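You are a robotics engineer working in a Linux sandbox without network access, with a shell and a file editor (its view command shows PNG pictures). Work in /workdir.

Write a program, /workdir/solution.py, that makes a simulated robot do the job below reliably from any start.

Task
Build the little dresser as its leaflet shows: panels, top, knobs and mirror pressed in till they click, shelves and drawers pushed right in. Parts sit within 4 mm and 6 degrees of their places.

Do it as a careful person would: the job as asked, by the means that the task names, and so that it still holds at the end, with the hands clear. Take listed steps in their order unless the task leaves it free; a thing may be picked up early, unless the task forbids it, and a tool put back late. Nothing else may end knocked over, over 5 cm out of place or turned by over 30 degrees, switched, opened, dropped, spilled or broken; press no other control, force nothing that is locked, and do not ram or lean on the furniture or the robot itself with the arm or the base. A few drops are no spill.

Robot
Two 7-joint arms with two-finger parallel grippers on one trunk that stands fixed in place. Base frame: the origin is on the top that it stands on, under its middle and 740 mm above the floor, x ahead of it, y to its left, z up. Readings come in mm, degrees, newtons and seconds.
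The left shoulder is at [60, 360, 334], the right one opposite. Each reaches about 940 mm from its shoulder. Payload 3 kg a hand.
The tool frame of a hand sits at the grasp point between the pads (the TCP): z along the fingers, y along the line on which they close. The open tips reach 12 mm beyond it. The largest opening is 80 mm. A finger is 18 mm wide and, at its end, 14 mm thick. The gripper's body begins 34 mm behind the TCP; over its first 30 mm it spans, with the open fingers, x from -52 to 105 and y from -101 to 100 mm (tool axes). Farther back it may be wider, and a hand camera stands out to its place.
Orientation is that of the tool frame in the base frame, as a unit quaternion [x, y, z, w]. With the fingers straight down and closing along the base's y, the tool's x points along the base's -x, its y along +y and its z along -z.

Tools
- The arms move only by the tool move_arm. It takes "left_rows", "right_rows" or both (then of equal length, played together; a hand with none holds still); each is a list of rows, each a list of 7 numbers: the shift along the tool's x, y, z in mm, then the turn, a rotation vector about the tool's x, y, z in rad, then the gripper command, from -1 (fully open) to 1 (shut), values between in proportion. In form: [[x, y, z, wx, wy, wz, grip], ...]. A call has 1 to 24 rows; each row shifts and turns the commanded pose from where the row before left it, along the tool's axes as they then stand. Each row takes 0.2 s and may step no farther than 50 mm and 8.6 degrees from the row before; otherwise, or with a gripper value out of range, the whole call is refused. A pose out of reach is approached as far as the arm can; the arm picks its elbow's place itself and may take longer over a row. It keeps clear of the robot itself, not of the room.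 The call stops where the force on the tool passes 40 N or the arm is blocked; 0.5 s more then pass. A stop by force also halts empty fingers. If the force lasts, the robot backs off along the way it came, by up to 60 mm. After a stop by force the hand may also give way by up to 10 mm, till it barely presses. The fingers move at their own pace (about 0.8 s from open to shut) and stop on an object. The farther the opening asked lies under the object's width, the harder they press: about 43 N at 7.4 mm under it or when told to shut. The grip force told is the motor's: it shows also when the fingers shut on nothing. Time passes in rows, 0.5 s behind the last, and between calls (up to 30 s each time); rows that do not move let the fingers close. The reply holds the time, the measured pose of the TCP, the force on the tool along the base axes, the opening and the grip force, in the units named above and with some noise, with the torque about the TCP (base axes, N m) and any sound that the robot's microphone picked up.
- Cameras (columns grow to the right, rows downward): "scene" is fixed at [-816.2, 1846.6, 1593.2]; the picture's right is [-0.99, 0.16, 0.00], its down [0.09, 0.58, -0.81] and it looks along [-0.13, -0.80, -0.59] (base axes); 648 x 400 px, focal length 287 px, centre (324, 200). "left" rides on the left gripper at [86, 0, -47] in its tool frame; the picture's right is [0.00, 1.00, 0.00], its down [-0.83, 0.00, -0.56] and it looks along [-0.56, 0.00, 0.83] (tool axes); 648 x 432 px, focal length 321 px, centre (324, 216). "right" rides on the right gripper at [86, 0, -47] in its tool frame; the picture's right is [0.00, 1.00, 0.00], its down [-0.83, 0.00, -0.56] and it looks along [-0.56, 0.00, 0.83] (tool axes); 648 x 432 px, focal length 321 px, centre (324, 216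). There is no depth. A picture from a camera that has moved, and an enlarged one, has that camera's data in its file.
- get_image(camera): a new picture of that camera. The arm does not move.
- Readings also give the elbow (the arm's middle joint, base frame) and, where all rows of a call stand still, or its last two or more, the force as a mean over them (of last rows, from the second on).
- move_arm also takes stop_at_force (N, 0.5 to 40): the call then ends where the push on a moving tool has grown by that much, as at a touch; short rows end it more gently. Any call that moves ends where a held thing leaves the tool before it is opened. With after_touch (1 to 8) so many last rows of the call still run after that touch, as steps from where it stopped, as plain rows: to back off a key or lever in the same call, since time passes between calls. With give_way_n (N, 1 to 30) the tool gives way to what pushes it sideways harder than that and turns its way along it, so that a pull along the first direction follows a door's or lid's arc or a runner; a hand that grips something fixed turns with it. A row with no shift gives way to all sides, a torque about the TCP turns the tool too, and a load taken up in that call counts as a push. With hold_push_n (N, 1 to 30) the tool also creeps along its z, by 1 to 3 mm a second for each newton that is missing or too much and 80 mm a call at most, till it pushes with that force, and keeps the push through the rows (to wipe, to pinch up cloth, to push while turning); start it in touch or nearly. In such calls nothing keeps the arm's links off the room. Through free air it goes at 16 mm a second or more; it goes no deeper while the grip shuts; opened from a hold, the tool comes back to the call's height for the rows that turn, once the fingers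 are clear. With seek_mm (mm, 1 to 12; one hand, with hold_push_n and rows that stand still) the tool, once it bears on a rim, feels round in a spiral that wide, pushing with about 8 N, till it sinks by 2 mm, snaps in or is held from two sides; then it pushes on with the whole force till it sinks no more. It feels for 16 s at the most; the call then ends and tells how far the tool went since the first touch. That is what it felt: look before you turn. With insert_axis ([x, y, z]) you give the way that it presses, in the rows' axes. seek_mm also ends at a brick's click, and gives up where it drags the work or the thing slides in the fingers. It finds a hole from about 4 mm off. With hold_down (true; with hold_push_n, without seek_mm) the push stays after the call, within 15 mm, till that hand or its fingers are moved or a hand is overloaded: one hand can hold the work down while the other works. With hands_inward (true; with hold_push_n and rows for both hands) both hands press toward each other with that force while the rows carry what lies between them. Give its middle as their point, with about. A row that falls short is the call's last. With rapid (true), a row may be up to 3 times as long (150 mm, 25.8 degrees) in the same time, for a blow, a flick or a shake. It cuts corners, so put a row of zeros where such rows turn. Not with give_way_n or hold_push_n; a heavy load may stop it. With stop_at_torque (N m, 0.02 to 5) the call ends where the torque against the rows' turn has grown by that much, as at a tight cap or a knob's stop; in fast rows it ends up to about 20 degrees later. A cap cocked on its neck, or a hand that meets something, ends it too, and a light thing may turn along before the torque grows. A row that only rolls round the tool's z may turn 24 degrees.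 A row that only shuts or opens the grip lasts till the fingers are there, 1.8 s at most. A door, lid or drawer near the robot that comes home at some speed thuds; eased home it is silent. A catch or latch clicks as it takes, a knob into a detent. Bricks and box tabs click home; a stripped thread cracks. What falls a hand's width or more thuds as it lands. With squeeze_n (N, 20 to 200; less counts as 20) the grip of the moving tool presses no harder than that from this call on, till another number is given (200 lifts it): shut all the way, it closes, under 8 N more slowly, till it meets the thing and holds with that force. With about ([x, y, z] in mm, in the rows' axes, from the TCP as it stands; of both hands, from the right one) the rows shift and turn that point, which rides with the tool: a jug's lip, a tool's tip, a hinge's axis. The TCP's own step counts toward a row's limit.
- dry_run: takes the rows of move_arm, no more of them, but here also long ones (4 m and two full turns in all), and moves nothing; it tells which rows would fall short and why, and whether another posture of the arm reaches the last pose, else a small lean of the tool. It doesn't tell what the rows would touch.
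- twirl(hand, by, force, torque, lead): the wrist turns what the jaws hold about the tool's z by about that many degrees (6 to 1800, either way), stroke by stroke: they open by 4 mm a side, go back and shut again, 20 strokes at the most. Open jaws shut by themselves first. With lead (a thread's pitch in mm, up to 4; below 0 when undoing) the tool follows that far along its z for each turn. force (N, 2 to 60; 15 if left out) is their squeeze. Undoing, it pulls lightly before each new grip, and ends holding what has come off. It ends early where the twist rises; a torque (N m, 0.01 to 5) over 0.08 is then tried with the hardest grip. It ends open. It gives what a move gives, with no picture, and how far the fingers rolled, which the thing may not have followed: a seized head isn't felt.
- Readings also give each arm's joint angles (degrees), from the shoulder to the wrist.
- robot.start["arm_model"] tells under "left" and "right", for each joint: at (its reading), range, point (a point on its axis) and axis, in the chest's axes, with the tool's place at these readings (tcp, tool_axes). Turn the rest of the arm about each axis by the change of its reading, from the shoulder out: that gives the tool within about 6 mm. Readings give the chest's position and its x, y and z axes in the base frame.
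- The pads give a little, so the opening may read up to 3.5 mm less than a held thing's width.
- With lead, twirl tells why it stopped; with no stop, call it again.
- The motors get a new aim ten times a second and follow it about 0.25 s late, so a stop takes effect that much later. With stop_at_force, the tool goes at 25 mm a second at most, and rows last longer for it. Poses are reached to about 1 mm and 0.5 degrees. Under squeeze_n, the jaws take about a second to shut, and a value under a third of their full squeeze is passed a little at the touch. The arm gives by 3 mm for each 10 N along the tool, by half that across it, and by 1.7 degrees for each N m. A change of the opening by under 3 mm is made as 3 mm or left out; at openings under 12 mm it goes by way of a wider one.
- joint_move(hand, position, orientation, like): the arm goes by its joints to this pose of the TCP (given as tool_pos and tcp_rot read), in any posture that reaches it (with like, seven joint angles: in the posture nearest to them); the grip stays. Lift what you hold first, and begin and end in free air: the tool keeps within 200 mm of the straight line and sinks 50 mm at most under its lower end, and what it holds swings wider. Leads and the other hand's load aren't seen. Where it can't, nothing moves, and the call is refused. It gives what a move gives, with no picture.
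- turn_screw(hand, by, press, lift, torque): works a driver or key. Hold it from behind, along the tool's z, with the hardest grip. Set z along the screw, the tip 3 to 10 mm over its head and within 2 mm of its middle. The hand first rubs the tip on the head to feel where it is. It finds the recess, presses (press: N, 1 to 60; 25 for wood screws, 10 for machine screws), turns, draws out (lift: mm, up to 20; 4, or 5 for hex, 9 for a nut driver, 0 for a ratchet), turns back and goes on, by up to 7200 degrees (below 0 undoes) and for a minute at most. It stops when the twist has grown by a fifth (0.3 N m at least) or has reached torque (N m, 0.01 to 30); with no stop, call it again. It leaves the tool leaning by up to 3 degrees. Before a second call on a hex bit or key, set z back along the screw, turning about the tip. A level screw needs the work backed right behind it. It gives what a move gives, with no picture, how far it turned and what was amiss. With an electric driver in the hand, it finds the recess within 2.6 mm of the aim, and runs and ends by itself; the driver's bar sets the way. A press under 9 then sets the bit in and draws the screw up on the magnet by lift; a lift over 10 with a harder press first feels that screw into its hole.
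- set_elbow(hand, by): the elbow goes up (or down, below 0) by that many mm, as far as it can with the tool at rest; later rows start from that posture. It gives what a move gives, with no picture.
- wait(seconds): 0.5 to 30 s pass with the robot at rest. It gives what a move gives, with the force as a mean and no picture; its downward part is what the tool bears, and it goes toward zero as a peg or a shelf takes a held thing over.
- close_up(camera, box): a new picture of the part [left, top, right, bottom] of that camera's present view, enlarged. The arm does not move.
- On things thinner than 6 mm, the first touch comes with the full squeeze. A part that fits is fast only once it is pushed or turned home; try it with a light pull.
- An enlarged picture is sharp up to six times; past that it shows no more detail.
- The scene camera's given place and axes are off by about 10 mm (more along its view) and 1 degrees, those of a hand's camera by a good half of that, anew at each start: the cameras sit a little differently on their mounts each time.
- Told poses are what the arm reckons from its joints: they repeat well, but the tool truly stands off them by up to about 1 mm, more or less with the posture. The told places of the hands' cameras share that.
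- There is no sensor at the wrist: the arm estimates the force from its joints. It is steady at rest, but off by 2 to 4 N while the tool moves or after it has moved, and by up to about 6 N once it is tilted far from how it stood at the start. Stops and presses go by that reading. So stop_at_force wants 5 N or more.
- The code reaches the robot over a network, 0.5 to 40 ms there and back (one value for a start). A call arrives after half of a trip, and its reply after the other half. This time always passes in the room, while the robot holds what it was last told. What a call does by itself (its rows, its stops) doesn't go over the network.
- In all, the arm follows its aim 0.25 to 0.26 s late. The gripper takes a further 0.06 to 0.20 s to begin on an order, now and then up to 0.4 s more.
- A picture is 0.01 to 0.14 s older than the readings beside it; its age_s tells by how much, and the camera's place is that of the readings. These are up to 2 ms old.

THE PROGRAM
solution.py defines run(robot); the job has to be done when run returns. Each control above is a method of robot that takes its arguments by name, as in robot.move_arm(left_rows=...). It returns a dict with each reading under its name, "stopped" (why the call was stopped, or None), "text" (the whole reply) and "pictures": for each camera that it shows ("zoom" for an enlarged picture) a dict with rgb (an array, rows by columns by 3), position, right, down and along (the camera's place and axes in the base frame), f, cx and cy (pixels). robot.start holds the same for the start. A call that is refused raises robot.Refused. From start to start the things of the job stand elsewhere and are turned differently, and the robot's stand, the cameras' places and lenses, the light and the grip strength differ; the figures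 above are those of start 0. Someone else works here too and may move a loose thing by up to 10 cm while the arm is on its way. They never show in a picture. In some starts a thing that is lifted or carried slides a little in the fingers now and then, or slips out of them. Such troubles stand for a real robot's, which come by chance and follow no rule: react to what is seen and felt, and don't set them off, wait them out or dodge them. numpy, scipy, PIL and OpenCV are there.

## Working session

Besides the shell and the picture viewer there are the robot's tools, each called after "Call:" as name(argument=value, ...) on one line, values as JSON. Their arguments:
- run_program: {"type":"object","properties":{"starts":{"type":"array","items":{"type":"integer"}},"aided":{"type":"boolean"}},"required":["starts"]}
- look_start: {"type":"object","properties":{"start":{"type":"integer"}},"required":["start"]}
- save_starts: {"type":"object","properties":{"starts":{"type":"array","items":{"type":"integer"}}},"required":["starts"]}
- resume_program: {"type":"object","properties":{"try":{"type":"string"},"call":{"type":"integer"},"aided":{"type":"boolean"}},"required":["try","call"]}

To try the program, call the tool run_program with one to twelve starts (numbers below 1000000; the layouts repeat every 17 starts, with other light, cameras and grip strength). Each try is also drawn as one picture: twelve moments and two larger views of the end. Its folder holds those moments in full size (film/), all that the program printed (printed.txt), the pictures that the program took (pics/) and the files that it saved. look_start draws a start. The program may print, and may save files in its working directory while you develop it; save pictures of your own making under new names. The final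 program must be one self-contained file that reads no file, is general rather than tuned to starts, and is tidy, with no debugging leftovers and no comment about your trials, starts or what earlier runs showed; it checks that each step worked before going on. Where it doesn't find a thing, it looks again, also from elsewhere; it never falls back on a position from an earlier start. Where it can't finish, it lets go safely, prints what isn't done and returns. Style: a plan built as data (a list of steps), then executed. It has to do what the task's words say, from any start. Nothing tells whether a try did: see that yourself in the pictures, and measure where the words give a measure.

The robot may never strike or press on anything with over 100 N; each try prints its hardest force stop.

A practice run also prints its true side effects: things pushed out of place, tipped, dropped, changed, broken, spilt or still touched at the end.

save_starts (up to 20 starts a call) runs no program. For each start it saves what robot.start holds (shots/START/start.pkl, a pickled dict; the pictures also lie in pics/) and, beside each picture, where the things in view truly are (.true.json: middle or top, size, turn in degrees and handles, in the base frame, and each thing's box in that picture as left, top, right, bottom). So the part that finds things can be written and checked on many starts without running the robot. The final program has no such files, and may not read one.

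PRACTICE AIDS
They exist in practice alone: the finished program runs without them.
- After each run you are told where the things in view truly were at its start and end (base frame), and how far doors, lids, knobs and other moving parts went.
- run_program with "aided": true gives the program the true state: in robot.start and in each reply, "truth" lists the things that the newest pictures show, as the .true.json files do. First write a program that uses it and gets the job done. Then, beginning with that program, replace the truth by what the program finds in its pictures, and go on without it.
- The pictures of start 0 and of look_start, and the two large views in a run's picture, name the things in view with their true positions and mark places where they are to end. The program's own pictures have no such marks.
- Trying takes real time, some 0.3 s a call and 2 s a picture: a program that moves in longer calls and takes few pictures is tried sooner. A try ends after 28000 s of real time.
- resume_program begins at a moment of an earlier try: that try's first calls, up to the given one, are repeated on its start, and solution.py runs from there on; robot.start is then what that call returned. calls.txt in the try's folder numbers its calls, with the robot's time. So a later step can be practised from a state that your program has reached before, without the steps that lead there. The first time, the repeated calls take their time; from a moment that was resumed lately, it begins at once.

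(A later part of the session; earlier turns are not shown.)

```bash
cd /workdir && cat src/job.py
```

```text
# ---------------------------------------------------------------- how the parts are held

# T: the tool in the part's frame. short: how far from home the fingers have to let go of the part; None if it cannot be seated so.
Grip = namedtuple("Grip", "T width opening cost short")
# spare: more grips, for a part that has been dropped. entry: how far it goes into its seat. clear: from how high it is brought in.
Kind = namedtuple("Kind", "grips spare entry clear turns clicks")
# seat: the pose in the dresser, for a place in it. check: what else has to hold there. tumbles: the part will not stay as it is put.
Spot = namedtuple("Spot", "T seat cost check tumbles", defaults=(None, 0.0, lambda: True, False))
Option = namedtuple("Option", "cost hand grip postures spot")


def pinches(at, closings, leans, width, opening, cost=0.0, short=None, rest=HERE):
    """Grips from the +z of the frame rest, either way round. They close along its y turned by closings, and lean about that line."""
    return [Grip(inv(rest) @ shift(*at) @ turn("z", closing) @ turn("y", lean) @ DOWN @ turn("z", flip), width, opening, cost + abs(lean) / 15, short)
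            for closing in closings for lean in leans for flip in (0, 180)]


def boss_grips():
    """The top is seated only with the camera behind it, from where that sees the dresser."""
    return [grip._replace(short=0 if grip.T[1, 0] > 0 else None) for grip in pinches((0, 24, 28), [90], LEANS, 46, 62)]


def top_grips():
    rims = [((x, y, 25), 0) for x in (0, -40, 40) for y in (-52.5, 52.5) if x or y < 0] + [((x, 0, 25), 90) for x in (-66.5, 66.5)]
    return boss_grips() + [grip for at, closing in rims for grip in pinches(at, [closing], [0], 3, 14, 4)]


def drawer_grips():
    """By the front, to seat a drawer that stands on its back; by a side wall, aslant, to stand it so; by any wall, to move it."""
    grips = [grip for x in (0, -25, 25) for grip in pinches((x, 18.5, 5), [0], [0], 37, 52, abs(x) / 10, 10.5)]
    for x in (-50, 50):
        for z, lean in ((-34, 45), (-44, 45), (-40, 38), (-32, 52)):
            grips += pinches((x, 28, z), [90], [lean], 3, 18, abs(lean - 45) / 15 - lean / 15)
        for y in (0, -18, 25):
            grips += pinches((x, y, 27), [90], (0, -15, 15), 3, 16, 1 + abs(y) / 20, rest=LYING_DRAWER)
    for x, (y, width) in itertools.product((0, -25, 25), ((42.8, 3), (-42, 5))):
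        grips += pinches((x, y, 28), [0], (0, -15, 15), width, 17, 1.5 + abs(x) / 20, rest=LYING_DRAWER)
    return grips


def knob_grips():
    """Along its axis or aslant, to seat a knob; from any side, to get a lying one out of a tight place."""
    grips = pinches((0, 0, 15), (0, 90, 45, 135), [0], 16, 28, short=0)
    for lean, z in ((45, 14.3), (52, 14), (60, 13.3)):
        grips += pinches((0, 8.2, z), [90], [lean], 16, 26, -2, 2)
    grips += pinches((0, 8.2, -1), [90], [135], 16, 26, -6)
    for closing, lean, aside in itertools.product(range(0, 180, 15), (0, -20, 20), (0, -5, 5)):
        square = closing % 90 == 0
        at = apply(turn("z", closing), (aside, 0, 14.5 + abs(lean) / 8))
        grips += pinches(at, [closing], [lean], 19, 27 if closing == 90 else 32, 1 + abs(aside) / 4 + (closing != 90) + 2 * (not square), rest=LYING_KNOB)
    return grips


def edge_grips(z, half, width, opening):
    """Across the edges of a plate that lies on either face, with the fingertips just off the table."""
    return [grip for a in (90, -90) for grip in pinches((0, 0, 12.8 - half), [90], [0], width, opening, 2, 2.5, turn("x", a) @ shift(z=-z))]


def face_grips(places, thickness, short):
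    """By the faces of a plate that leans somewhere: places are x, z and the leans from there, for one of its halves."""
    return [grip for x, z, leans in places for sign in (-1, 1)
            for grip in pinches((sign * x, 0, z), [0], np.multiply(sign, leans), thickness, thickness + 15, 3, short)]


def spare_panel_grips(half, thick, head):
    places = [(half - 14, 112, (0, 35, 60)), (half - 8, 105, (75, 100)), (half - 8, 62, (60, 90, 120)), (half - 8, 21, (90, 120)), (12, -9, (150, 180))]
    return edge_grips(132.7, thick / 2, head, head + 12) + face_grips(places, 5, 2.5)


def spare_drawer_grips():
    """By an end of the front, whichever way up the drawer lies; by a side wall, where it stands on its front."""
    ends = [(67.5, 7, 45), (67.5, 18.5, 45), (64.5, 18.5, 0), (67.5, 30, -45), (67.5, 18.5, -45)]
    grips = [Grip(shift(sign * x, y, -2.5) @ turn("z", -sign * (90 + lean)) @ turn("x", -90) @ DOWN @ turn("z", flip), 5, 16, 6, 30)
             for x, y, lean in ends for sign in (-1, 1) for flip in (0, 180)]
    return grips + [grip for x in (-50, 50) for grip in pinches((x, 28, -55), [90], [135], 3, 18)]


PLATES = ("back", "side", "shelf", "mirror")
LEANS = (0, -15, 15, -30, 30, -42, 42)
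PANEL_GRIPS = pinches((0, 0, 104), [0], [0], 5, 18, short=0) + pinches((0, 0, 116), [0], LEANS, 5, 18, 0.7, 0)
SHELF_GRIPS = [grip for x, z in ((0, 76), (0, 82), (-30, 82), (30, 82)) for grip in pinches((x, 0, z), [0], LEANS, 4, 16, abs(x) / 15 + z / 8 - 9.5, 0)]
MIRROR_GRIPS = [grip for x, z in ((0, 62), (0, 72), (-16, 67), (16, 67))
                for grip in pinches((x, 0, z), [0], LEANS + (-55, 55), 6, 18, abs(x) / 4 + z / 14 - 4.4, 0)]
SPARE_SHELF_GRIPS = face_grips([(46, 78, (30, 50, 70)), (50, 60, (50, 75))], 4, 45)
SPARE_MIRROR_GRIPS = edge_grips(70, 3, 74, 80) + face_grips([(22, 52, (60, 85, 110)), (18, 32, (110, 140)), (0, 2, (170,))], 6, 2.5)
BLOCK_GRIPS = [grip for y in (0, -25, 25, -50, 50) for grip in pinches((0, y, 17), [90], LEANS[:3], 40, 50, abs(y) / 25)]
TIP_GRIPS = [Grip(shift(0, 23, 169) @ turn("x", lean) @ DOWN @ turn("z", -90), 46, 58, 0, None) for lean in (48, 40)]
KINDS = {"back": Kind(PANEL_GRIPS, spare_panel_grips(61.5, 5, 40), 9, 70, (0, 180), True),
         "side": Kind(PANEL_GRIPS, spare_panel_grips(44, 12, 32), 9, 150, (0, 180), True),
         "top": Kind(top_grips(), [], 8, 95, (0,), True),
         "shelf": Kind(SHELF_GRIPS, SPARE_SHELF_GRIPS, 88, 150, (0, 180), False),
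         "drawer": Kind(drawer_grips(), spare_drawer_grips(), 84, 150, (0,), False),
         "knob": Kind(knob_grips(), [], 8, 70, range(0, 360, 30), True),
         "mirror": Kind(MIRROR_GRIPS, SPARE_MIRROR_GRIPS, 12, 80, (0, 180), True),
         "knob block": Kind(BLOCK_GRIPS, [], 0, 0, (), False)}


def tipped(angle):
    """The dresser tipped about the lower edge of its back. Where it leans too far to wedge, that edge slides forward to save room."""
    return shift(y=np.interp(angle, (60, 90), (54, -54))) @ turn("x", -angle) @ shift(y=-54)


def tipping(start, end):
    """The dresser's poses while it is tipped from one angle to another, as a function of the first."""
    return lambda T: [shift(z=1.5 * (a != end)) @ T @ inv(tipped(start)) @ tipped(a) for a in np.linspace(start, end, 10)[1:]]


def lifting(height):
    return lambda T: [shift(z=height) @ T]


def handy(T, spot):
    """Whether a hand may come to a spot pointing so: down to the table, or at least level to a seat."""
    return T[2, 2] < (-0.2 if spot.seat is None else 0.05)


class Planner(Scout):
    """Chooses hands, grips and places."""

    def __init__(self, robot):
        super().__init__(robot)
        self.grips, self.failures, self.homes, self.latest, self.origin = {}, [], {}, None, None

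    @contextmanager
    def supposing(self, part, T, parent=None):
        was = part.local, part.parent
        part.put(T, parent)
        try:
            yield
        finally:
            part.local, part.parent = was

    def load(self, part, grip):
        return [(shape, inv(grip.T) @ T) for shape, T in self.room.riders(part)]

    def lift(self, part):
        return lifting(70 if part.root is part and not (part.astray and part.name in PLATES) else 155)

    def pick_way(self, part, grip, motion):
        """Tool poses: for the last look, at the grip, and on with the part."""
        return [part.T @ grip.T @ shift(z=-90)] + [T @ grip.T for T in [part.T] + motion(part.T)]

    def lead(self, part, spot, height):
        """The part's pose at a height over its spot. A side keeps off the back panel till it is nearly down."""
        T = spot.T if spot.seat is None else self.dresser.T @ spot.seat
        return shift(*(-6 * (part.name == "side" and height > 12) * self.dresser.T[:3, 1])) @ shift(z=height) @ T

    def place_way(self, part, grip, spot):
        """Tool poses: over the spot, where the fingers let go, and away."""
        heights = (70, 0) if spot.seat is None else (KINDS[part.name].clear, grip.short)
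        way = [self.lead(part, spot, height) @ grip.T for height in heights]
        return way + [way[-1] @ shift(z=-70)]

    def pickup(self, hand, part, grip, motion, lets_go=False):
        """The option of taking a part with this hand and grip, if there is one."""
        way = self.pick_way(part, grip, motion)
        way += [way[-1] @ shift(z=-105)] * lets_go
        if min(T[2, 3] + 20 for T in way) < 0 or way[0][2, 2] > -0.2:
            return None
        spare = hand.fits(way[:2], grip.opening, [part.root])
        spare = spare > 0 and min(spare, hand.fits(way[1:], grip.opening, [part.root], skip=[part]))
        postures = spare > 0 and hand.postures(way, self.load(part, grip), [part] * lets_go)
        return Option(grip.cost + postures[0][0] + 1 / (spare + 1), hand, grip, postures, None) if postures else None

    def placing(self, pick, part, spot):
        """The option pick, continued to a spot, if that can be done."""
        way, load = self.place_way(part, pick.grip, spot), self.load(part, pick.grip)
        if not handy(way[0], spot):
            return None
        near = [] if spot.seat is None else [self.dresser]
        spare = pick.hand.fits(way[:2], pick.grip.opening, near, load, [part])
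        spare = spare > 0 and min(spare, pick.hand.fits(way[1:], pick.grip.opening, near, skip=[part]))
        postures = spare > 0 and pick.hand.postures(way, load, [part])
        return pick._replace(cost=pick.cost + postures[0][0] + spot.cost + 1 / (spare + 1), spot=spot) if postures else None

    def grips_of(self, part):
        """The grips on a part, the cheapest first. The dresser is taken by its top or, without that, by its back."""
        if part is not self.dresser:
            return self.ranked(KINDS[part.name].grips + KINDS[part.name].spare * part.astray, part)
        fitted = {thing.name: thing.local for thing in self.room.things if thing.parent is part and thing.fitted}
        name, grips = ("top", boss_grips()) if "top" in fitted else ("back", PANEL_GRIPS)
        return self.ranked([grip._replace(T=fitted[name] @ grip.T, short=None) for grip in grips if name in fitted], part)

    def ranked(self, grips, part):
        """The grips by their cost, which is raised where one like it has just failed on this part."""
        misses = lambda grip: sum(thing is part and np.abs(untwist(inv(T) @ grip.T)).max() < 14 for thing, T in self.failures)
        return sorted((grip._replace(cost=grip.cost + 4 * misses(grip)) for grip in grips), key=lambda grip: grip.cost)

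    def picks(self, part, grips):
        """The ways of taking a part, or the one in which it is held."""
        if part.parent in self.hands:
            return [Option(0, part.parent, self.grips[part.parent]._replace(T=inv(part.local)), None, None)]
        return filter(None, (self.pickup(hand, part, grip, self.lift(part)) for grip in grips for hand in self.hands))

    def transfer(self, part, spots, enough=99):
        """The best option of getting a part to one of the spots in one grip; the search ends with enough spots that will do."""
        found, picks = [], None
        for spot in spots:
            if picks is None:
                ending = spot.T if spot.seat is None else self.dresser.T @ spot.seat
                grips = [grip for grip in self.grips_of(part) if handy(ending @ grip.T, spot) and (spot.seat is None or grip.short is not None)]
                picks = self.picks(part, grips)
            picks, these = itertools.tee(picks)
            options, tried = [], 0
            for tried, pick in enumerate(itertools.islice(these, 12), 1):
                if pick.grip.cost + spot.cost + 3.5 > min((option.cost for option in found + options), default=np.inf):
                    break
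                if spot.seat is None or pick.grip.short is not None:
                    options += filter(None, [self.placing(pick, part, spot)])
            if options and spot.check():
                found.append(min(options, key=lambda option: option.cost))
            if len(found) >= enough or not tried:
                break
        return min(found, key=lambda option: option.cost, default=None)

    def seats(self, name, seat):
        """The spots in which a part may fill a seat. A knob's is wherever its drawer has settled."""
        holes = [drawer.local @ shift(y=18.5) for drawer in self.all("drawer") if drawer.fitted and name == "knob"]
        seat = next((hole for hole in holes if apart(hole, seat) < 8), seat)
        return [Spot(None, seat @ turn("z", a)) for a in KINDS[name].turns]

    def free_spots(self, part, rest, outline, rating, check):
        """Spots where a part may be set down as rest has it, with bare table under the points outline; the best rated first."""
        x, y, yaw = np.mgrid[40:620:20, -560:960:20, 0:360:15].reshape(3, -1)
        ground, spare = self.room.ground([part, *self.hands]), np.full(len(x), 45.0)
        c, s = np.cos(np.radians(yaw)), np.sin(np.radians(yaw))
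        for u, v in outline:
            spare = np.minimum(spare, ground(np.c_[x + c * u - s * v, y + s * u + c * v, 0 * c]))
            x, y, yaw, c, s, spare = (values[spare > 7] for values in (x, y, yaw, c, s, spare))
        places = np.tile(HERE, (len(x), 1, 1))
        places[:, :2] = np.transpose([[c, -s, 0 * c, x], [s, c, 0 * c, y]], (2, 0, 1))
        costs = rating(places @ rest) + 25 / spare if len(x) else spare
        for _ in range(60):
            if not np.isfinite(costs).any():
                return
            k = costs.argmin()
            yield Spot(places[k] @ rest, None, costs[k], lambda T=places[k] @ rest: self.holds_with(part, T, check))
            costs[(np.hypot(x - x[k], y - y[k]) < 45) & (np.abs((yaw - yaw[k] + 180) % 360 - 180) < 25)] += 3
            costs[k] = np.inf

    def holds_with(self, part, T, check):
        with self.supposing(part, T):
            return bool(check())

    def remoteness(self, places, best):
        """How awkward places are for the arms: far from the best distance to either base, or close to one."""
        distances = np.array([np.linalg.norm(places - hand.arm.points[0, :2], axis=1) for hand in self.hands])
        return (((distances - best) / 130) ** 2).min(0) + (300 - distances.min(0)).clip(0) / 30

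    def stages(self, part, rest, check, tumbles=False):
        """Spots where a part can be set down to be gripped anew; with room to fall over if it tumbles."""
< truncated lines 254-469 >
...   def look_from_aside(self, hand, part, spot):
        """Has the other hand see how a held part stands to its seat. Tells whether it could."""
        seat, other = self.lead(part, spot, 0), hand.other
        points = np.vstack([self.room.corners(part), self.room.corners(self.dresser)])
        facing = np.degrees(np.arctan2(seat[1, 1], seat[0, 1]))
        bearings = sorted(facing + np.array([25, -25, 155, 205, 55, -55, 125, 235]), key=lambda a: turn("z", a)[:3, 0] @ hand.T[:3, 2])
        with hand.keeping_still():
            if other.held or not other.watch((part.T + seat)[:3, 3] / 2 + (0, 0, 20), bearings, (35, 55), hand.q):
                return False
            view = other.look(points)
            other.park()
        self.measure(self.dresser, [view])
        pivot, before = inv(part.local), part.T
        fits = [Fit(part.shape, part.T, [view], (slide, 1, slide, 0.4, swing, 0.4), self.around(part), pivot) for slide, swing in ((1.5, 1), (5, 5), (5, 15))]
        fit = max(fits, key=lambda fit: fit.proof)
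        log("aside", fit.score, untwist(inv(before) @ fit.T))
        if fit.score > 0.5:
            part.put(fit.T, hand)
        if np.abs(untwist(inv(before) @ part.T)[3:]).max() > 8:
            raise Trouble(f"the {part.name} has swung in the fingers")
        return fit.score > 0.5

    def line_up(self, hand, part, spot, views, aside):
        """Brings a part right over its seat by sight: with the views so far and one more, or by the other hand's camera. Tells whether it got there."""
        kind, tool = KINDS[part.name], lambda height: self.lead(part, spot, height) @ inv(part.local)
        hand.glide(tool(kind.entry + 22))
        if not (aside and self.look_from_aside(hand, part, spot)):
            near = hand.look(np.vstack([self.room.corners(part), apply(self.lead(part, spot, 0), part.shape.boxes.reshape(-1, 3))]), 25)
            self.verify_hold(hand, near)
            if hand.T[2, 2] < -0.45:
                self.measure(self.dresser, views + [near], 1.5)
        if not hand.move(tool(kind.entry + 14), tool(max(kind.entry + 3.1, 12.1 * (part.name == "side"))), step=4, stop_at_force=10):
            return False
        hand.glide(tool(kind.entry + 2.5), step=3)
        hand.settle(tool(kind.entry + 2.5), part.local @ shift(z=-min(kind.entry, 12) * (part.name != "shelf") - 77 * (part.name == "drawer")))
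        return True

    def feel_in(self, hand, part, spot, seek):
        """Lowers a part into its seat, and presses it home or as far as the fingers can go. Tells whether it went."""
        kind, short, heard = KINDS[part.name], self.grips[hand].short, len(self.sounds)
        height = lambda: (part.T - self.lead(part, spot, 0))[2, 3]
        descend = lambda to, step, force: hand.move(shift(z=to - height()) @ hand.aim, step=step, stop_at_force=force)
        self.tare = hand.read("ft_force")[2]
        descend(max(kind.entry - 6, short), 2, 8)
        log("entered", height(), hand.read("ft_force"))
        if height() > kind.entry - 3 and seek and not self.clicked(heard):
            hand.move(hand.aim, hand.aim, hold_push_n=10, seek_mm=4, insert_axis=(-hand.aim[2, :3]).tolist())
            hand.aim = hand.T
            log("seek", height(), self.reading["stopped"])
        if height() < kind.entry - 3:
            for force in (8, 16):
                if height() > short + 4 and descend(short + 3, 5, force):
                    break
            if short:
                descend(short, 2, 10)
            elif height() < 5 and not self.clicked(heard):
                self.press(hand, 31 if kind.clicks else 9, hand.T[2, 3] - height() - 6)
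                if kind.clicks and not self.clicked(heard) and height() < 3:
                    self.right_itself(hand)
                    self.press(hand, 31, hand.T[2, 3] - height() - 6)
        self.check_hold(hand)
        log("in", height(), self.sounds[heard:])
        part.fitted = self.clicked(heard) if kind.clicks else not short and height() < 4
        if part.fitted or short and height() < min(short + 4, kind.entry - 3):
            part.put(self.lead(part, spot, 0 if part.fitted else max(height(), 0)), self.dresser)
        return part.parent is self.dresser

    def insert(self, hand, part, spot):
        """Puts a held part into its seat and lets go."""
        sees, views = hand.T[2, 2] < -0.45, []
        if sees:
            views.append(hand.look(self.room.corners(self.dresser)))
            self.measure(self.dresser, views)
        self.verify_hold(hand)
        for attempt in range(4):
            aside = not sees or attempt >= (1 if part.name in PLATES else 2)
            if self.line_up(hand, part, spot, [] if attempt else views, aside) and self.feel_in(hand, part, spot, attempt or part.name == "knob"):
                return self.let_go(hand, self.grips[hand].opening)
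            hand.glide(shift(z=(self.lead(part, spot, KINDS[part.name].entry + 22) - part.T)[2, 3]) @ hand.T, step=5)
        self.grips[hand] = self.grips[hand]._replace(short=None) if part.name == "knob" else self.grips[hand]
        raise Trouble(f"the {part.name} does not go in")

    def ease_in(self, hand, tool):
        """Where the front of a drawer has caught on the edge above it: draws it off that with the fingertips, and pushes on to tool."""
        for aside in (-2, -2.5, 5):
            self.press(hand, 5, tool[2, 3] - 1, relax=False)
            hand.move(shift(*aside * self.dresser.T[:3, 2]) @ hand.aim, step=1)
            if hand.move(shift(z=tool[2, 3] - hand.aim[2, 3]) @ hand.aim, step=2, stop_at_force=8):
                return

    def push_home(self, part, seat):
        """Presses a part that is in its seat with the closed fingertips."""
        kind, option, dresser = KINDS[part.name], self.push_option(part), self.dresser
        hand, way = option.hand, self.pick_way(part, option.grip, lambda T: [])
        hand.open(0)
        hand.enter(way, option.postures)
        view = hand.look(self.room.corners(dresser))
        proud = (part.T - dresser.T @ seat)[2, 3]
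        if not kind.clicks:
            self.adjust(part, view, (2, 2, 5, 0.5, 0.5, 0.5), [shift(z=-sunk) @ part.T for sunk in np.arange(0, proud + 5, 10)])
        self.measure(dresser, [view])
        if not self.adjust(part, view, (1.5, 1.5, 1, 0.5, 0.5, 0.5)) or not self.is_seated(part, seat):
            part.put(part.T)
            raise Missing(part)
        home = shift(z=(dresser.T @ seat - part.T)[2, 3]) @ part.T
        tool = home @ option.grip.T @ shift(z=2)
        hand.glide(shift(z=20) @ part.T @ option.grip.T)
        self.tare, heard = hand.read("ft_force")[2], len(self.sounds)
        hand.move(tool, step=3, stop_at_force=8)
        if not self.clicked(heard) and (hand.T - tool)[2, 3] < 6:
            self.press(hand, 31 if kind.clicks else 7, tool[2, 3] - 5)
        if not kind.clicks and (hand.T - tool)[2, 3] > 2:
            self.ease_in(hand, tool)
        above = (hand.T - tool)[2, 3]
        log("pushed", above, self.sounds[heard:])
        part.fitted = self.clicked(heard) or abs(above) < (0.8 if kind.clicks else 2)
        hand.glide(way[0])
        if not part.fitted:
            raise Trouble(f"the {part.name} is not home")
        part.put(home, dresser)
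        self.adjust(part, hand.look(self.room.corners(part)), (1.5, 1.5, 0, 0.3, 0.3, 0.5))

    def carry(self, option, part):
        hand, self.latest = option.hand, part
        log("carry", part.name, hand.name, option.cost, untwist(option.grip.T), option.spot.seat is None and untwist(option.spot.T))
        if hand.held is not part:
            lift = self.lift(part)
            self.grasp(option, part, lift)
            hand.glide(*lift(hand.aim))
            self.check_hold(hand)
        way = self.place_way(part, option.grip._replace(T=inv(part.local)), option.spot)
        hand.enter(way, hand.postures(way, self.room.riders(hand)))
        self.check_hold(hand)
        if option.spot.seat is None:
            self.set_down(hand, part, option.spot)
        else:
            self.insert(hand, part, option.spot)

    # -- the steps

    def fit(self, name, seat):
        """Gets a loose part of this kind into its seat; if need be by way of places on the table, or after moving the dresser."""
        for _ in range(7):
            if any(part.fitted and apart(part.local, seat) < 8 for part in self.all(name)):
                return
            parts = [part for part in self.loose(name) if part.parent in self.hands]
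            seated = [part for part in self.loose(name) if not parts and self.is_seated(part, seat)]
            if seated:
                seated[0].put(seated[0].T, self.dresser)
                self.push_home(seated[0], seat)
                continue
            parts = parts or sorted(self.loose(name), key=lambda part: (part is not self.latest, self.hardship(part)))
            moves = itertools.chain(((self.next_move(part, seat), part) for part in parts), self.clearings(parts[0], seat),
                                    ((self.unloading(part), part) for part in parts if not self.room.tall and (part.astray or part.parent in self.hands)))
            option, part = next((move for move in moves if move[0]), (None, None))
            if not option:
                break
            if part.name == "knob block":
                self.homes.setdefault(part, part.T)
            self.carry(option, part)
        raise Cramped(f"no grip gets the {name} to its place")

    def hardship(self, part):
        """How hard a part is to take."""
        return min((pick.cost for pick in itertools.islice(self.picks(part, self.grips_of(part)), 2)), default=np.inf)

    def make_room(self):
        if self.dresser.parent or not self.workable():
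            option = self.transfer(self.dresser, self.sites(), 2)
            if not option:
                raise Cramped("there is no room to lay the dresser down")
            self.carry(option, self.dresser)

    def tidy(self):
        """Puts back what was moved out of the way."""
        for thing in list(self.homes):
            option = self.transfer(thing, [Spot(self.homes[thing])])
            if option:
                self.carry(option, thing)
            del self.homes[thing]

    def tip(self, end):
        """Tips the dresser to an angle, also from half way."""
        dresser = self.dresser
        start = np.degrees(np.arctan2(-dresser.T[2, 1], dresser.T[2, 2]))
        if not dresser.parent:
            if abs(start - end) < 10:
                return
            option = self.tip_option(start, end)
            if not option:
                raise Cramped("no hand can tip the dresser")
            self.grasp(option, dresser, tipping(start, end))
        hand = dresser.parent
        hand.glide(*[T @ inv(dresser.local) for T in tipping(start, end)(dresser.T)], step=8, angle=5, stop_at_force=22)
        self.check_hold(hand)
        dresser.put(level(dresser.T @ inv(tipped(end))) @ tipped(end))
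        log("tipped", hand.read("ft_force"))
        self.let_go(hand, self.grips[hand].opening)
        self.measure(dresser, [self.overlook(self.room.corners(dresser).mean(0)[:2], 480).look(self.room.corners(dresser), 30)])

    def stand_clear(self):
        for hand in self.hands:
            if not hand.park():
                raise Unreachable(f"the {hand.name} arm does not get clear")

    # -- when something goes wrong

    def back_off(self):
        """Takes the hands away from whatever they are close to."""
        for hand in self.hands:
            hand.aim = hand.T
            if hand.held:
                self.regard(hand)
            if hand.held is not self.dresser and hand.fits([hand.T] * 2, hand.opening, load=self.room.riders(hand), margin=25) < 0:
                hand.move(shift(z=70) @ hand.T if hand.held else hand.T @ shift(z=-70), step=15, stop_at_force=20)

    def attempt(self, step):
        """Does a step, and after a setback finds out how things stand and tries again. Tells whether it is done."""
        self.room.assume(True)
        lost = None
        for hand in self.hands:
            hand.barred.clear()
        for trial in range(12):
            try:
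                if trial:
                    self.back_off()
                if lost:
                    self.find_again(lost.thing, *lost.places)
                    lost = None
                step.action(self)
                return True
            except (Trouble, self.robot.Refused) as trouble:
                print(f"{step.words}: {trouble}")
                log("TROUBLE", trouble)
                lost = trouble if isinstance(trouble, Missing) else lost
                if isinstance(trouble, Cramped):
                    if not self.room.tall:
                        break
                    self.room.assume(False)
        return False

    def give_up(self):
        """Lowers whatever the hands hold till it rests, lets go and stands clear."""
        for hand in self.hands:
            part, hand.aim = hand.held, hand.T
            if part:
                with suppress(Trouble, self.robot.Refused):
                    option = self.unloading(part)
                    if option:
                        hand.enter(self.place_way(part, option.grip, option.spot))
                hand.move(shift(z=-self.room.corners(part)[:, 2].min() - 2) @ hand.aim, step=10, stop_at_force=8)
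                part.put(part.T)
                with suppress(Trouble):
                    self.let_go(hand, self.grips[hand].opening)
        with suppress(Trouble, self.robot.Refused):
            self.back_off()
        with suppress(Trouble, self.robot.Refused):
            self.stand_clear()


Step = namedtuple("Step", "words action part seat", defaults=(None, None))
FLOORS = (18, 60.7, 102.7)


def fitting(words, part, seat):
    return Step(words, lambda builder: builder.fit(part, seat), part, seat)


PLAN = [Step("find the kit", Builder.survey),
        fitting("press the back panel in", "back", shift(0, 44, 18)),
        *[fitting(f"press the {which} side in", "side", shift(x, -3, 18) @ turn("z", 90)) for which, x in (("left", -59), ("right", 59))],
        fitting("press the top on", "top", shift(z=140)),
        Step("stand the dresser where there is room", Builder.make_room),
        Step("lay it on its back", lambda builder: builder.tip(90)),
        *[fitting(f"slide shelf {k + 1} in", "shelf", shift(0, 41, z) @ turn("x", 90)) for k, z in enumerate((58.9, 100.9))],
        *[fitting(f"push drawer {k + 1} in", "drawer", shift(0, -52, z + 0.5) @ turn("x", 90)) for k, z in enumerate(FLOORS)],
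        *[fitting(f"press knob {k + 1} in", "knob", shift(0, -52, z + 18.8) @ turn("x", 90)) for k, z in enumerate(FLOORS)],
        Step("put back what was in the way", Builder.tidy),
        Step("stand the dresser up", lambda builder: builder.tip(0)),
        fitting("press the mirror in", "mirror", shift(0, 24, 168)),
        Step("stand clear", Builder.stand_clear)]
```

```bash
cd /workdir && sed -n 252,472p src/job.py
```

```text
    def stages(self, part, rest, check, tumbles=False):
        """Spots where a part can be set down to be gripped anew; with room to fall over if it tumbles."""
        def rating(places):
            places = places[:, :2, 3]
            return self.remoteness(places, 520) + np.linalg.norm(places - part.T[:2, 3], axis=1) / 300 \
                + np.linalg.norm(places - self.dresser.T[:2, 3], axis=1) / 400
        outline = apply(rest, self.room.whole(part).skin(25))[:, :2]
        if tumbles:
            outline = outline.mean(0) + (part.shape.half.max() + 15) * np.mgrid[-1:1:7j, -1:1:7j].reshape(2, -1).T
        return self.free_spots(part, rest, np.unique(outline.round(-1), axis=0), rating, check)

    def push_option(self, part):
        """The best way to set the closed fingertips on a part."""
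        head = {"drawer": (0, 18.5, 0), "top": (0, 0, 12)}.get(part.name, (0, 0, part.shape.boxes[:, 1, 2].max()))
        grips = pinches(np.add(head, (0, 0, 14)), (0, 90), [0], 0, 0)
        options = list(filter(None, (self.pickup(hand, part, grip, lambda T: []) for hand in self.hands for grip in grips)))
        if not options:
            raise Cramped(f"no hand gets at the {part.name}")
        return min(options, key=lambda option: option.cost)

    def tip_option(self, start, end):
        options = [self.pickup(hand, self.dresser, grip, tipping(start, end), True) for hand in self.hands for grip in self.ranked(TIP_GRIPS, self.dresser)]
        return min(filter(None, options), key=lambda option: option.cost, default=None)

    def sites(self):
        """Spots where the dresser can be laid on its back, with all its seats in reach."""
        def rating(places):
            way = [tipped(a) @ TIP_GRIPS[0].T for a in range(0, 91, 15)]
            way = [way[0] @ shift(z=-90), *way, way[-1] @ shift(z=-90)]
            middles = (places @ tipped(90) @ shift(z=80))[:, :2, 3]
            return self.remoteness(middles, 480) + np.min([hand.screen(places, way, 58, [self.dresser]) for hand in self.hands], 0)
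        outline = list(itertools.product(np.linspace(-68, 68, 6), np.linspace(-56, 120, 9)))
        return self.free_spots(self.dresser, HERE, outline, rating, self.workable)

    def workable(self):
        """Whether the dresser can be laid down where it stands, and be filled there."""
        arc = [self.dresser.T @ tipped(a) for a in (0, 30, 60, 70, 80, 90)]
        if self.room.gap(placed(arc, skin_balls(self.room.riders(self.dresser), 20)), self.room.bodies([self.dresser]), lift=50).min() < 6:
            return False
        if not self.tip_option(0, 90):
            return False
        with self.supposing(self.dresser, arc[-1]):
            near = [part for part in self.loose("shelf") + self.loose("drawer") if apart(part.T, arc[-1] @ shift(z=80)) < 300]
            return all(any(self.picks(part, self.grips_of(part))) for part in near) \
                and all(self.reachable(step.part, step.seat) for step in PLAN if step.part in ("shelf", "drawer", "knob"))

    def loose(self, name):
        return [part for part in self.all(name) if not part.fitted]

    def reachable(self, name, seat):
        """Whether some hand can put a part of this kind into a seat, even one that it had to take lying down."""
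        part = self.loose(name)[0]
        if name == "shelf":
            return self.transfer(part, self.seats(name, seat), 1)
        picks = [Option(0, hand, grip, None, None) for grip in KINDS[name].grips if grip.short for hand in self.hands]
        return any(self.placing(pick, part, spot) for pick in picks for spot in self.seats(name, seat))

    def next_move(self, part, seat):
        """The option that seats a part or, failing that, brings it a step nearer to that."""
        seating = lambda enough=1: self.transfer(part, self.seats(part.name, seat), enough)
        raising = lambda enough=1: self.transfer(part, self.stages(part, STANDING_DRAWER, seating), enough)
        aslant = lambda: any(self.picks(part, [grip for grip in self.grips_of(part) if 0.5 < -grip.T[2, 2] < 0.9]))
        if part.name == "drawer":
            return seating(99) or raising(2) or self.transfer(part, self.stages(part, LYING_DRAWER, aslant), 2)
        rest = {"top": HERE, "knob": LYING_KNOB}.get(part.name)
        return seating(99) or rest is not None and self.transfer(part, self.stages(part, rest, seating), 1)

    def unloading(self, part):
        """The option of leaving a part on the table anyhow, to be taken anew from where it then lies. A plate is made to fall flat."""
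        for pick in itertools.islice(self.picks(part, self.grips_of(part)), 6):
            for tilt in (35, 20) if part.name in PLATES else (0, 20):
                rest = turn("x", tilt) @ DOWN @ inv(pick.grip.T)
                corners = apply(rest, part.shape.boxes.reshape(-1, 3))
                for spot in itertools.islice(self.stages(part, shift(*-corners.mean(0)[:2], -corners[:, 2].min()) @ rest, lambda: True, True), 15):
                    option = self.placing(pick, part, spot._replace(tumbles=True))
                    if option:
                        return option

    def is_seated(self, part, seat):
        """Whether a part sticks in a seat, home or not."""
        offs = [untwist(inv(self.dresser.T @ spot.seat) @ part.T) for spot in self.seats(part.name, seat)]
        return any((np.abs(off) < (3, 3, KINDS[part.name].entry - 3, 7, 7, 16)).all() for off in offs)

    def clearings(self, part, seat):
        """(option, thing) for moving a thing that keeps the hands from a part or from its seat."""
        if part.parent in self.hands or self.room.tall:
            return
        block, takeable = self.all("knob block")[0], lambda: any(self.picks(part, self.grips_of(part)))
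        if apart(part.T, block.T) < 150 and not takeable():
            places = [self.homes.get(block, block.T) @ shift(x, y) for x, y in ((-36, 0), (36, 0), (-25, -25), (25, 25), (-25, 25), (25, -25))]
            bare = lambda: self.room.gap(placed([block.T], skin_balls([(KNOB_BLOCK, HERE)], 8)), self.room.bodies([block]), lift=50)[0] > 2
            spots = [Spot(T, None, 0, lambda T=T: self.holds_with(block, T, lambda: bare() and takeable())) for T in places]
            yield self.transfer(block, spots, 1), block
        if self.dresser.T[2, 2] > 0.9:
            seating = lambda: self.transfer(part, self.seats(part.name, seat), 1)
            yield self.transfer(self.dresser, itertools.islice(self.stages(self.dresser, HERE, seating), 20), 1), self.dresser


# ---------------------------------------------------------------- building

class Builder(Planner):
    """Carries the steps out."""

    # -- taking and setting down

    def grasp(self, option, part, motion):
        """Looks at a part once more and grips it, in a posture from which it can be moved as motion says."""
        hand, grip = option.hand, option.grip
        hand.enter(self.pick_way(part, grip, motion), option.postures)
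        hand.open(grip.opening)
        view = hand.look(self.room.corners(part), 20)
        self.measure(part.root, [view])
        if part.root is not part and not self.adjust(part, view, (0.7, 0.4, 0.3, 0.4, 0.3, 0.3)):
            raise Missing(part)
        T = part.T
        self.failures.append((part, grip.T))
        hand.glide(T @ grip.T @ shift(z=-28), step=15, stop_at_force=15)
        hand.settle(T @ grip.T @ shift(z=-28))
        if not hand.move(hand.aim @ shift(z=28), step=5, stop_at_force=10):
            if apart(hand.T, T @ grip.T) > 2.5:
                raise Trouble(f"something keeps the fingers from the {part.name}")
            hand.move(hand.aim @ shift(z=-0.5))
        hand.open(0)
        log("grip", part.name, hand.name, hand.width, untwist(inv(T @ grip.T) @ hand.T))
        if not abs(hand.width - grip.width) < 5.5 or hand.width < 1.2:
            self.let_go(hand, grip.opening)
            raise Trouble(f"the {part.name} is not between the fingers")
        off = untwist(inv(T @ grip.T) @ hand.T) * (1, 0, 1, 0, 1, 0)
        part.local, part.parent, self.grips[hand] = inv(grip.T @ twist(off)), hand, grip
        self.origin = T[:2, 3]
        self.failures.clear()

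    def check_hold(self, hand):
        part = hand.held
        if hand.width < max(1.2, self.grips[hand].width - 8):
            log("LOST", part.name, hand.width, self.sounds[-2:])
            part.put(part.T)
            raise Missing(part, self.origin, (self.origin + part.T[:2, 3]) / 2)

    def regard(self, hand, view=None):
        """Corrects how the part lies in the fingers. Tells whether that is much as before.

        Edge-on, a panel shows little of that and other plates nothing. A knob that cannot be made out is no longer fit to be seated so."""
        self.check_hold(hand)
        part, before, grip = hand.held, hand.held.local, self.grips[hand]
        edge_on = part.name in PLATES and grip.width < 10
        if edge_on and part.name in ("shelf", "mirror") or part.name == "knob" and grip.short is None:
            return True
        shape, others = self.room.whole(part), self.around(part)

        def fits(view, tries):
            return [Fit(shape, hand.T @ turn("y", a) @ before, [view], (slide, 0.3, slide * (slide > 2 or not shape.round), 0.4, swing, 0.4),
                        others, inv(before) @ turn("y", -61)) for a, slide, swing in tries]
        kept, slid = fits(view or hand.look(self.room.corners(part), 20), [(0, 0.4, 0.3) if edge_on else (0, 1.5, 1.5), (0, 6, 4)])
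        fit = slid if slid.weight > kept.weight + (0.08 if edge_on or shape.round else 0.02) else kept
        if fit.score < 0.58 and not shape.round:
            fit = max([fit, *fits(hand.look(), [(a, 7, 4) for a in range(-80, 81, 10)])], key=lambda other: other.weight + 0.08 * (other is fit))
        log("in hand", part.name, fit.score, untwist(inv(hand.T) @ fit.T @ inv(before)))
        if shape.round and fit.score < 0.52:
            self.grips[hand] = grip._replace(short=None)
            return False
        if fit.score > 0.45:
            part.put(fit.T, hand)
        return np.abs(untwist(part.local @ inv(before))).max() < 6

    def verify_hold(self, hand, view=None):
        if not self.regard(hand, view):
            raise Trouble(f"the {hand.held.name} has slid in the fingers")

    def let_go(self, hand, opening):
        hand.aim = hand.T
        hand.open(opening)
        hand.glide(hand.aim @ shift(z=-25), step=10)
        hand.glide(hand.aim @ shift(z=-45))

    def set_down(self, hand, part, spot):
        hand.glide(shift(z=30) @ spot.T @ inv(part.local), stop_at_force=12)
        self.verify_hold(hand)
        hand.settle(shift(z=12) @ spot.T @ inv(part.local), part.local)
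        hand.move(shift(z=-12.5) @ hand.aim, step=3, stop_at_force=10)
        self.check_hold(hand)
        log("set down", untwist(inv(spot.T) @ part.T))
        if part.T[2, 3] - spot.T[2, 3] > (12 if spot.tumbles or part.name == "knob" else 3):
            raise Trouble(f"the {part.name} does not come down on the table")
        part.put(shift(*(part.T - spot.T)[:2, 3]) @ spot.T)
        self.let_go(hand, 45 if spot.tumbles else self.grips[hand].opening)
        if spot.tumbles:
            raise Missing(part)
        view = hand.look(self.room.corners(part), 20)
        if part.name == "knob":
            fit = self.knob_at(self.room.corners(part).mean(0), view, self.around(part))
            log("knob now", fit.score, untwist(inv(part.T) @ fit.T))
            if fit.score < 0.55:
                raise Missing(part)
            part.put(fit.T)
        self.measure(part, [view])

    # -- fitting

    def press(self, hand, most, deepest, relax=True):
        """Down in small steps till it clicks, bears with most newtons, or the TCP is at deepest."""
        heard = len(self.sounds)
        while hand.read("ft_force")[2] - min(self.tare, 2) < most and hand.T[2, 3] > deepest and hand.T[2, 3] - hand.aim[2, 3] < 16:
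            if not hand.move(shift(z=-1.5) @ hand.aim) or self.clicked(heard):
                break
            log("  press", hand.T[2, 3] - deepest, hand.read("ft_force")[2] - self.tare)
        if relax:
            hand.move(hand.T)

    def right_itself(self, hand):
        """Eases the grip for a moment, so that a part that is cocked in its seat can settle."""
        hand.open(self.grips[hand].opening)
        hand.open(0)

    def clicked(self, since):
        return any("snap" in sound for sound in self.sounds[since:])

    def look_from_aside(self, hand, part, spot):
        """Has the other hand see how a held part stands to its seat. Tells whether it could."""
        seat, other = self.lead(part, spot, 0), hand.other
        points = np.vstack([self.room.corners(part), self.room.corners(self.dresser)])
```

Call:
resume_program(try="043_start41", call=329)

```text
start 41: the program ran to its end; ended at 545 s after 137 calls; force stops 1, the hardest at 40 N; side effects: none; picture: runs/046_start41/film.png
truly, at the start (base frame, mm): dresser plinth middle [238.0, 113.0, 9.0], turned 44.0 degrees; slide-in shelf middle [441.0, 237.0, 49.0], turned -3.0 degrees; slide-in shelf middle [439.0, 196.0, 49.0], turned -3.0 degrees; little drawer middle [420.0, -116.0, 19.0], turned -178.0 degrees; little drawer middle [228.0, -253.0, 19.0], turned 167.0 degrees; back panel middle [447.0, 360.0, 80.0], turned -3.0 degrees; side panel middle [445.0, 319.0, 80.0], turned -93.0 degrees; side panel middle [443.0, 278.0, 80.0], turned -93.0 degrees; dresser top middle [233.0, 328.0, 14.0], turned -71.0 degrees; round mirror middle [438.0, 155.0, 57.0], turned -3.0 degrees; dresser leaflet middle [646.0, -77.0, 133.0], turned -91.0 degrees; panel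 block middle [442.0, 257.0, 10.0], turned -93.0 degrees; knob block middle [446.0, -243.0, 9.0], turned -92.0 degrees; dish divider middle [265.0, 495.0, 35.0], turned -180.0 degrees; dish divider middle [265.0, 535.0, 35.0], turned -180.0 degrees; dish divider middle [265.0, 575.0, 35.0], turned -180.0 degrees
truly, at the end (base frame, mm): dresser plinth middle [424.0, 28.0, 54.0], turned 75.0 degrees; slide-in shelf middle [564.0, 219.0, 2.0], turned 176.0 degrees; slide-in shelf middle [439.0, 196.0, 49.0], turned -3.0 degrees; little drawer middle [200.0, -88.0, 19.0], turned 155.0 degrees; little drawer middle [420.0, -116.0, 19.0], turned -178.0 degrees; little drawer middle [228.0, -253.0, 19.0], turned 167.0 degrees; back panel middle [356.0, 46.0, 10.0], turned -105.0 degrees; side panel middle [371.0, 103.0, 57.0], turned -105.0 degrees; side panel middle [341.0, -11.0, 57.0], turned 75.0 degrees; dresser top middle [283.0, 66.0, 54.0], turned 75.0 degrees; drawer knob middle [396.0, -242.0, 20.0], turned -92.0 degrees; drawer knob middle [446.0, -243.0, 20.0], turned -92.0 degrees; drawer knob middle [477.0, -292.0, 8.0], turned -1.0 degrees; round mirror middle [438.0, 155.0, 57.0], turned -3.0 degrees; panel block middle [442.0, 257.0, 10.0], turned -93.0 degrees; dish divider middle [265.0, 495.0, 35.0], turned -180.0 degrees
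```

```bash
cd /workdir && cat runs/046_start41/log.txt; ls runs/046_start41 runs/046_start41/pics; cat runs/046_start41/printed.txt
```

```text
opt [600.0 214.8 1.1 0.0 54.1 171.7]
carry shelf left 9.92 [0.0 0.0 76.0 0.0 180.0 0.0] [600.0 214.8 1.1 0.0 54.1 171.7]
  pic 1
measure panel block 0.82 [-0.1 0.7 -0.2 0.1 0.0 -0.5]
adjust shelf 0.87 [0.1 0.1 0.0 0.1 -0.0 0.0]
grip shelf left 3.50 [0.4 0.1 -0.1 0.2 -0.0 -0.0]
set down [-1.5 0.1 -0.0 0.2 0.1 -0.0]
  pic 2
  pic 3
  pic 4
  pic 5
again shelf [601.1 246.2 0.0] 4 0.81 119.64 [600.1 202.2 0.6 -88.2 -0.1 -0.7]
lying [600.1 202.2 2.0 -90.0 0.3 -0.3] 447.60
  pic 6
measure shelf 0.77 [0.0 0.0 0.3 -0.0 0.0 0.1]
grip shelf left 0.00 [0.2 -0.3 -0.0 -0.0 0.0 0.1]
T the shelf is not between the fingers
  pic 7
  pic 8
  pic 9
  pic 10
again shelf [577.2 227.8 0.0] 4 0.82 129.05 [573.1 184.9 1.8 -89.9 2.9 -3.3]
  pic 11
measure shelf 0.81 [0.2 -0.1 0.3 -0.0 0.0 -0.1]
  STOP 515.20 stopped in row 1 (left hand): the force on the tool passed its limit at 40 N (); the commanded None [10.2 37.0 -0.4 118.8 0.7 24.1 -129.8] [628.6 262.4 13.3 168.6 63.0 0.2] [0.0 1.7 -2.1]
grip shelf left 0.00 [0.8 0.3 -0.3 -0.0 0.1 0.0]
T the shelf is not between the fingers
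  pic 12
  pic 13
  pic 14
  pic 15
again shelf [564.1 217.9 0.0] 4 0.79 105.39 [566.7 262.2 0.2 -5.2 -122.7 127.6]runs/046_start41:
calls.txt
film
film.png
log.txt
pics
printed.txt
solution.py
state50.pkl
v001.pkl
v002.pkl
v003.pkl
v004.pkl
v005.pkl
v006.pkl
v007.pkl
v008.pkl
v009.pkl
v010.pkl
v011.pkl
v012.pkl
v013.pkl
v014.pkl
v015.pkl

runs/046_start41/pics:
370_zoom.json
370_zoom.png
371_left.json
371_left.png
372_right.json
372_right.png
381_zoom.json
381_zoom.png
415_zoom.json
415_zoom.png
420_zoom.json
420_zoom.png
426_zoom.json
426_zoom.png
432_zoom.json
432_zoom.png
441_zoom.json
441_zoom.png
456_zoom.json
456_zoom.png
460_zoom.json
460_zoom.png
463_zoom.json
463_zoom.png
470_zoom.json
470_zoom.png
478_zoom.json
478_zoom.png
496_zoom.json
496_zoom.png
501_zoom.json
501_zoom.png
506_zoom.json
506_zoom.png
514_zoom.json
514_zoom.png
```

View /workdir/runs/046_start41/film.png

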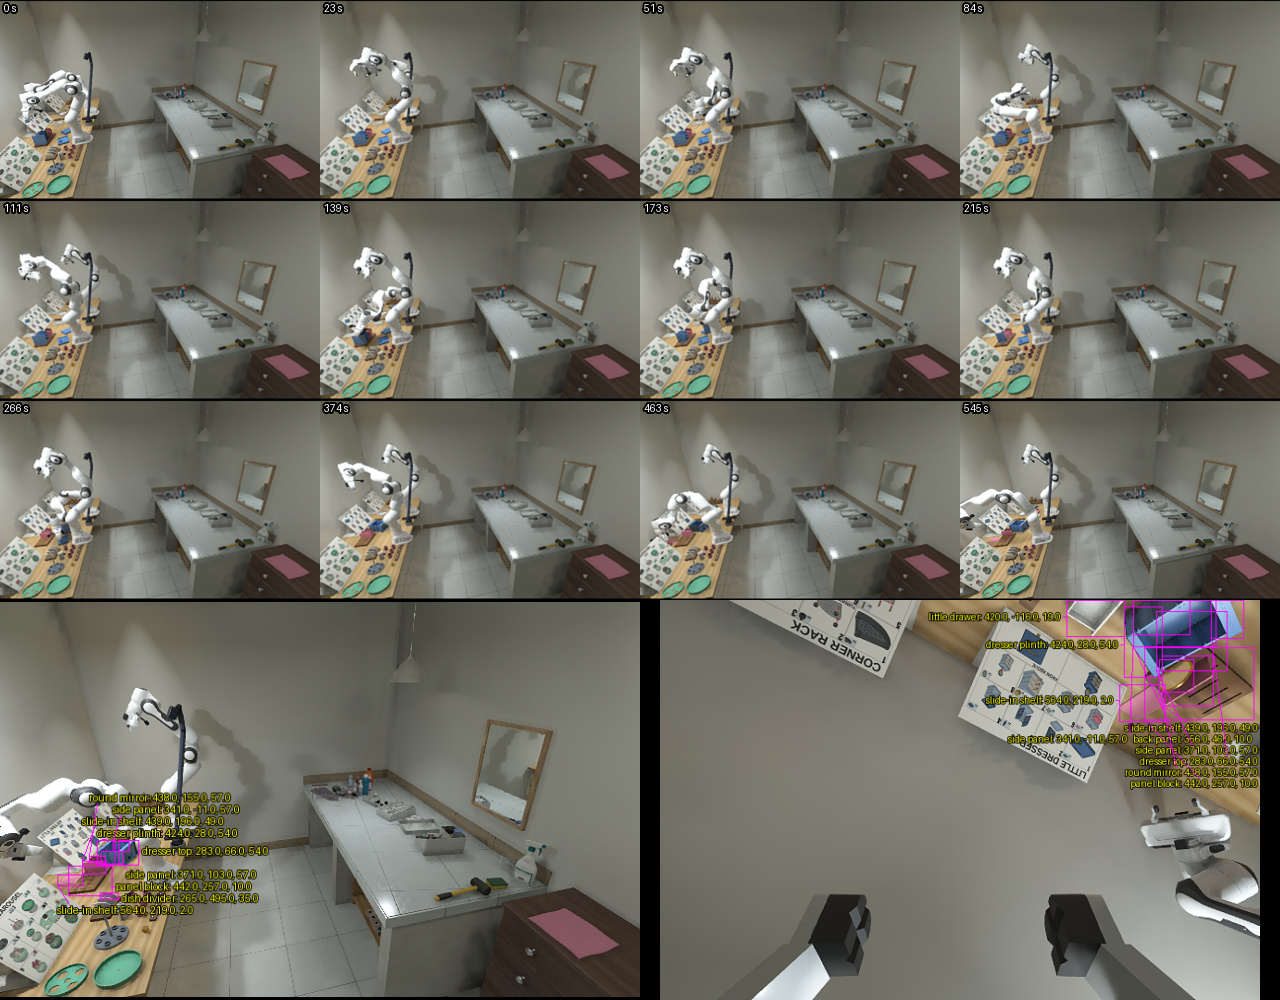

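```bash
cd /workdir && grep -H "LOST" runs/*/log.txt | grep -v inject | awk -F: '{print $1, $2}' | sed 's#runs/##; s#/log.txt##' | cut -c1-110 | tail -60; grep -l -i "inject" runs/*/log.txt | wc -l; cat x0.py
```

```text
037_start8 LOST side 0.00 ['heard
038_start19 LOST top 7.40 ['heard
038_start24 LOST drawer 0.00 ['heard
038_start26 LOST top 0.00 ['heard
038_start27 LOST plinth 17.90 ['heard
041_start32 LOST drawer 12.60 ['heard
041_start32 LOST drawer 0.00 ['heard
041_start33 LOST plinth 4.90 ['heard
041_start33 LOST drawer 0.00 ['heard
041_start34 LOST drawer 0.00 ['heard
045_start0 LOST back 0.00 ['heard
045_start10 LOST back 0.00 []
045_start2 LOST back 0.00 ['heard
045_start4 LOST back 0.00 ['heard
045_start6 LOST back 0.00 ['heard
045_start8 LOST back 0.00 ['heard
6
# ---- experiment helpers
import pickle,time
np.set_printoptions(precision=2,suppress=True,linewidth=200)
def st(h,tag=''):
    l=h.cell.reading
    extra=[x for x in l['text'].split('\n') if not any(x.startswith(p) for p in('left','right','chest','head','clock','stops so'))]
    print(tag,l['clock'],h.T[:3,3],'F',h.read('ft_force'),'M',h.read('moment'),'w',h.width,[e[:60] for e in extra])
def keep(v,tag): pickle.dump({k:x for k,x in v.__dict__.items() if k not in('tone','blinds')}|{'blinds':[(s.boxes,T) for s,T in v.blinds]},open(tag+'.pkl','wb')); return v
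CAMERA=pose((86,0,-47),np.array([[0,1,0],[-0.8265,0,-0.563],[-0.563,0,0.8265]]).T)
def watch(h,target,dist,az,el):
    a,e=np.radians([az,el]); al=np.array([np.cos(a)*np.cos(e),np.sin(a)*np.cos(e),-np.sin(e)]); rt=np.array([np.sin(a),-np.cos(a),0])
    o=[]
    for roll in (0,90,180,270):
        T=pose(np.array(target)-dist*al,np.array([rt,np.cross(al,rt),al]).T)@turn('z',roll)@inv(CAMERA); T[:3,:3]=Rot.from_matrix(T[:3,:3]).as_matrix()
        if h.fits([T,T],h.opening,margin=20)>0: o+=[(c+(roll>0),q,T) for c,q in h.postures([T],beside=h.other.q)[:1]]
    if not o: print('cannot watch'); return False
    c,q,T=min(o,key=lambda x:x[0]); h.enter([T],[(c,q)],beside=1); return True
_call=Cell.call
DROP={}; COUNT={}; DRNG=[np.random.default_rng(0)]
def inject(s,control,kw):
    for h in s.hands:
        p=h.held
        if not p: COUNT.pop(h,None); continue
        if not DROP.get(p.name) or not (h.name+'_rows' in kw or kw.get('hand')==h.name): continue
        COUNT[h]=COUNT.get(h,DRNG[0].integers(1,5))-1
        if COUNT[h]>0: continue
        DROP[p.name]-=1; key=h.name+'_rows'
        if key in kw and len(kw[key])>2: _call(s,control,**{**kw,key:kw[key][:DRNG[0].integers(2,len(kw[key])+1)]})
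        g=1-min(80,h.width+14)/40; log('INJECT',p.name,untwist(p.T))
        _call(s,'move_arm',**{key:[[0]*6+[g]]*5}); r=_call(s,'move_arm',**{key:[[0]*6+[1]]*5}); s.reading=r=dict(r,stopped='injected'); return r
def _c(s,control,**kw):
    try:
        r=inject(s,control,kw)
        if r: return r
        r=_call(s,control,**kw)
        if r['stopped']: log('  STOP',r['clock'],r['stopped'][:130].replace('the readings are from after the stop',''),kw.get('stop_at_force'),*[x for h in s.hands if h.name+'_rows' in kw for x in (np.degrees(h.q),untwist(h.T),h.read('ft_force'))])
        odd=[x for x in r['text'].split('\n') if not any(x.startswith(p) for p in('left','right','chest','head','clock','stop','heard: snap'))]
        if odd and control!='joint_move': log('  TEXT',r['clock'],[x[:150] for x in odd])
        return r
    except s.robot.Refused as e:
        log('  REFUSED',control,str(e)[:60],{k:np.round(v,2).tolist() if k!='hand' else v for k,v in kw.items() if 'rows' not in k},[np.round(np.degrees(h.q)).tolist() for h in s.hands]); raise
Cell.call=_c
def fmt(x):
    if isinstance(x,(float,np.floating)): return f'{x:.2f}'
    if isinstance(x,np.ndarray): return '['+' '.join(f'{v:.1f}' for v in x.ravel())+']'
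    return str(x)
LOG=[]
def log(*a): LOG.append(' '.join(map(fmt,a)))
NPIC=[0]; _look=Hand.look
def _l(s,*a,**k):
    v=_look(s,*a,**k); NPIC[0]+=1; v.model=[(t.name,t.T) for t in s.room.things[2:]]; keep(v,f'v{NPIC[0]:03d}'); log('  pic',NPIC[0]); return v
Hand.look=_l
def dump(b,f):
    ts=b.room.things; ix=lambda p:None if p is None else p.name if isinstance(p,Hand) else ts.index(p)
    pickle.dump(dict(things=[(t.name,t.local,ix(t.parent),t.fitted) for t in ts],astray=[t.astray for t in ts],remote=b.room.remote,hands=[(h.mount,h.tint,h.camera,h.opening,h.aim) for h in b.hands],clock=b.reading['clock'],reading={k:v for k,v in b.reading.items() if k not in('pictures','truth')}),open(f,'wb'))
def restore(b,f):
    d=pickle.load(open(f,'rb')); b.room.remote=d['remote'] if 'remote' in d else 150.*(d['clutter'][...,0]<=0); b.room.assume(True)
    for n,T,p,fi in d['things'][2:]: b.add(n,T).fitted=fi
    for t,(n,T,p,fi) in zip(b.room.things,d['things']): t.parent=None if p is None else b.room.things[p] if isinstance(p,int) else b.hands[p=='right']
    b.dresser=b.all('plinth')[0]
    for t,a in zip(b.room.things,d.get('astray',[])): t.astray=a
    for h,x in zip(b.hands,d['hands']): h.mount,h.tint,h.camera,h.opening,h.aim=x
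    return d
```

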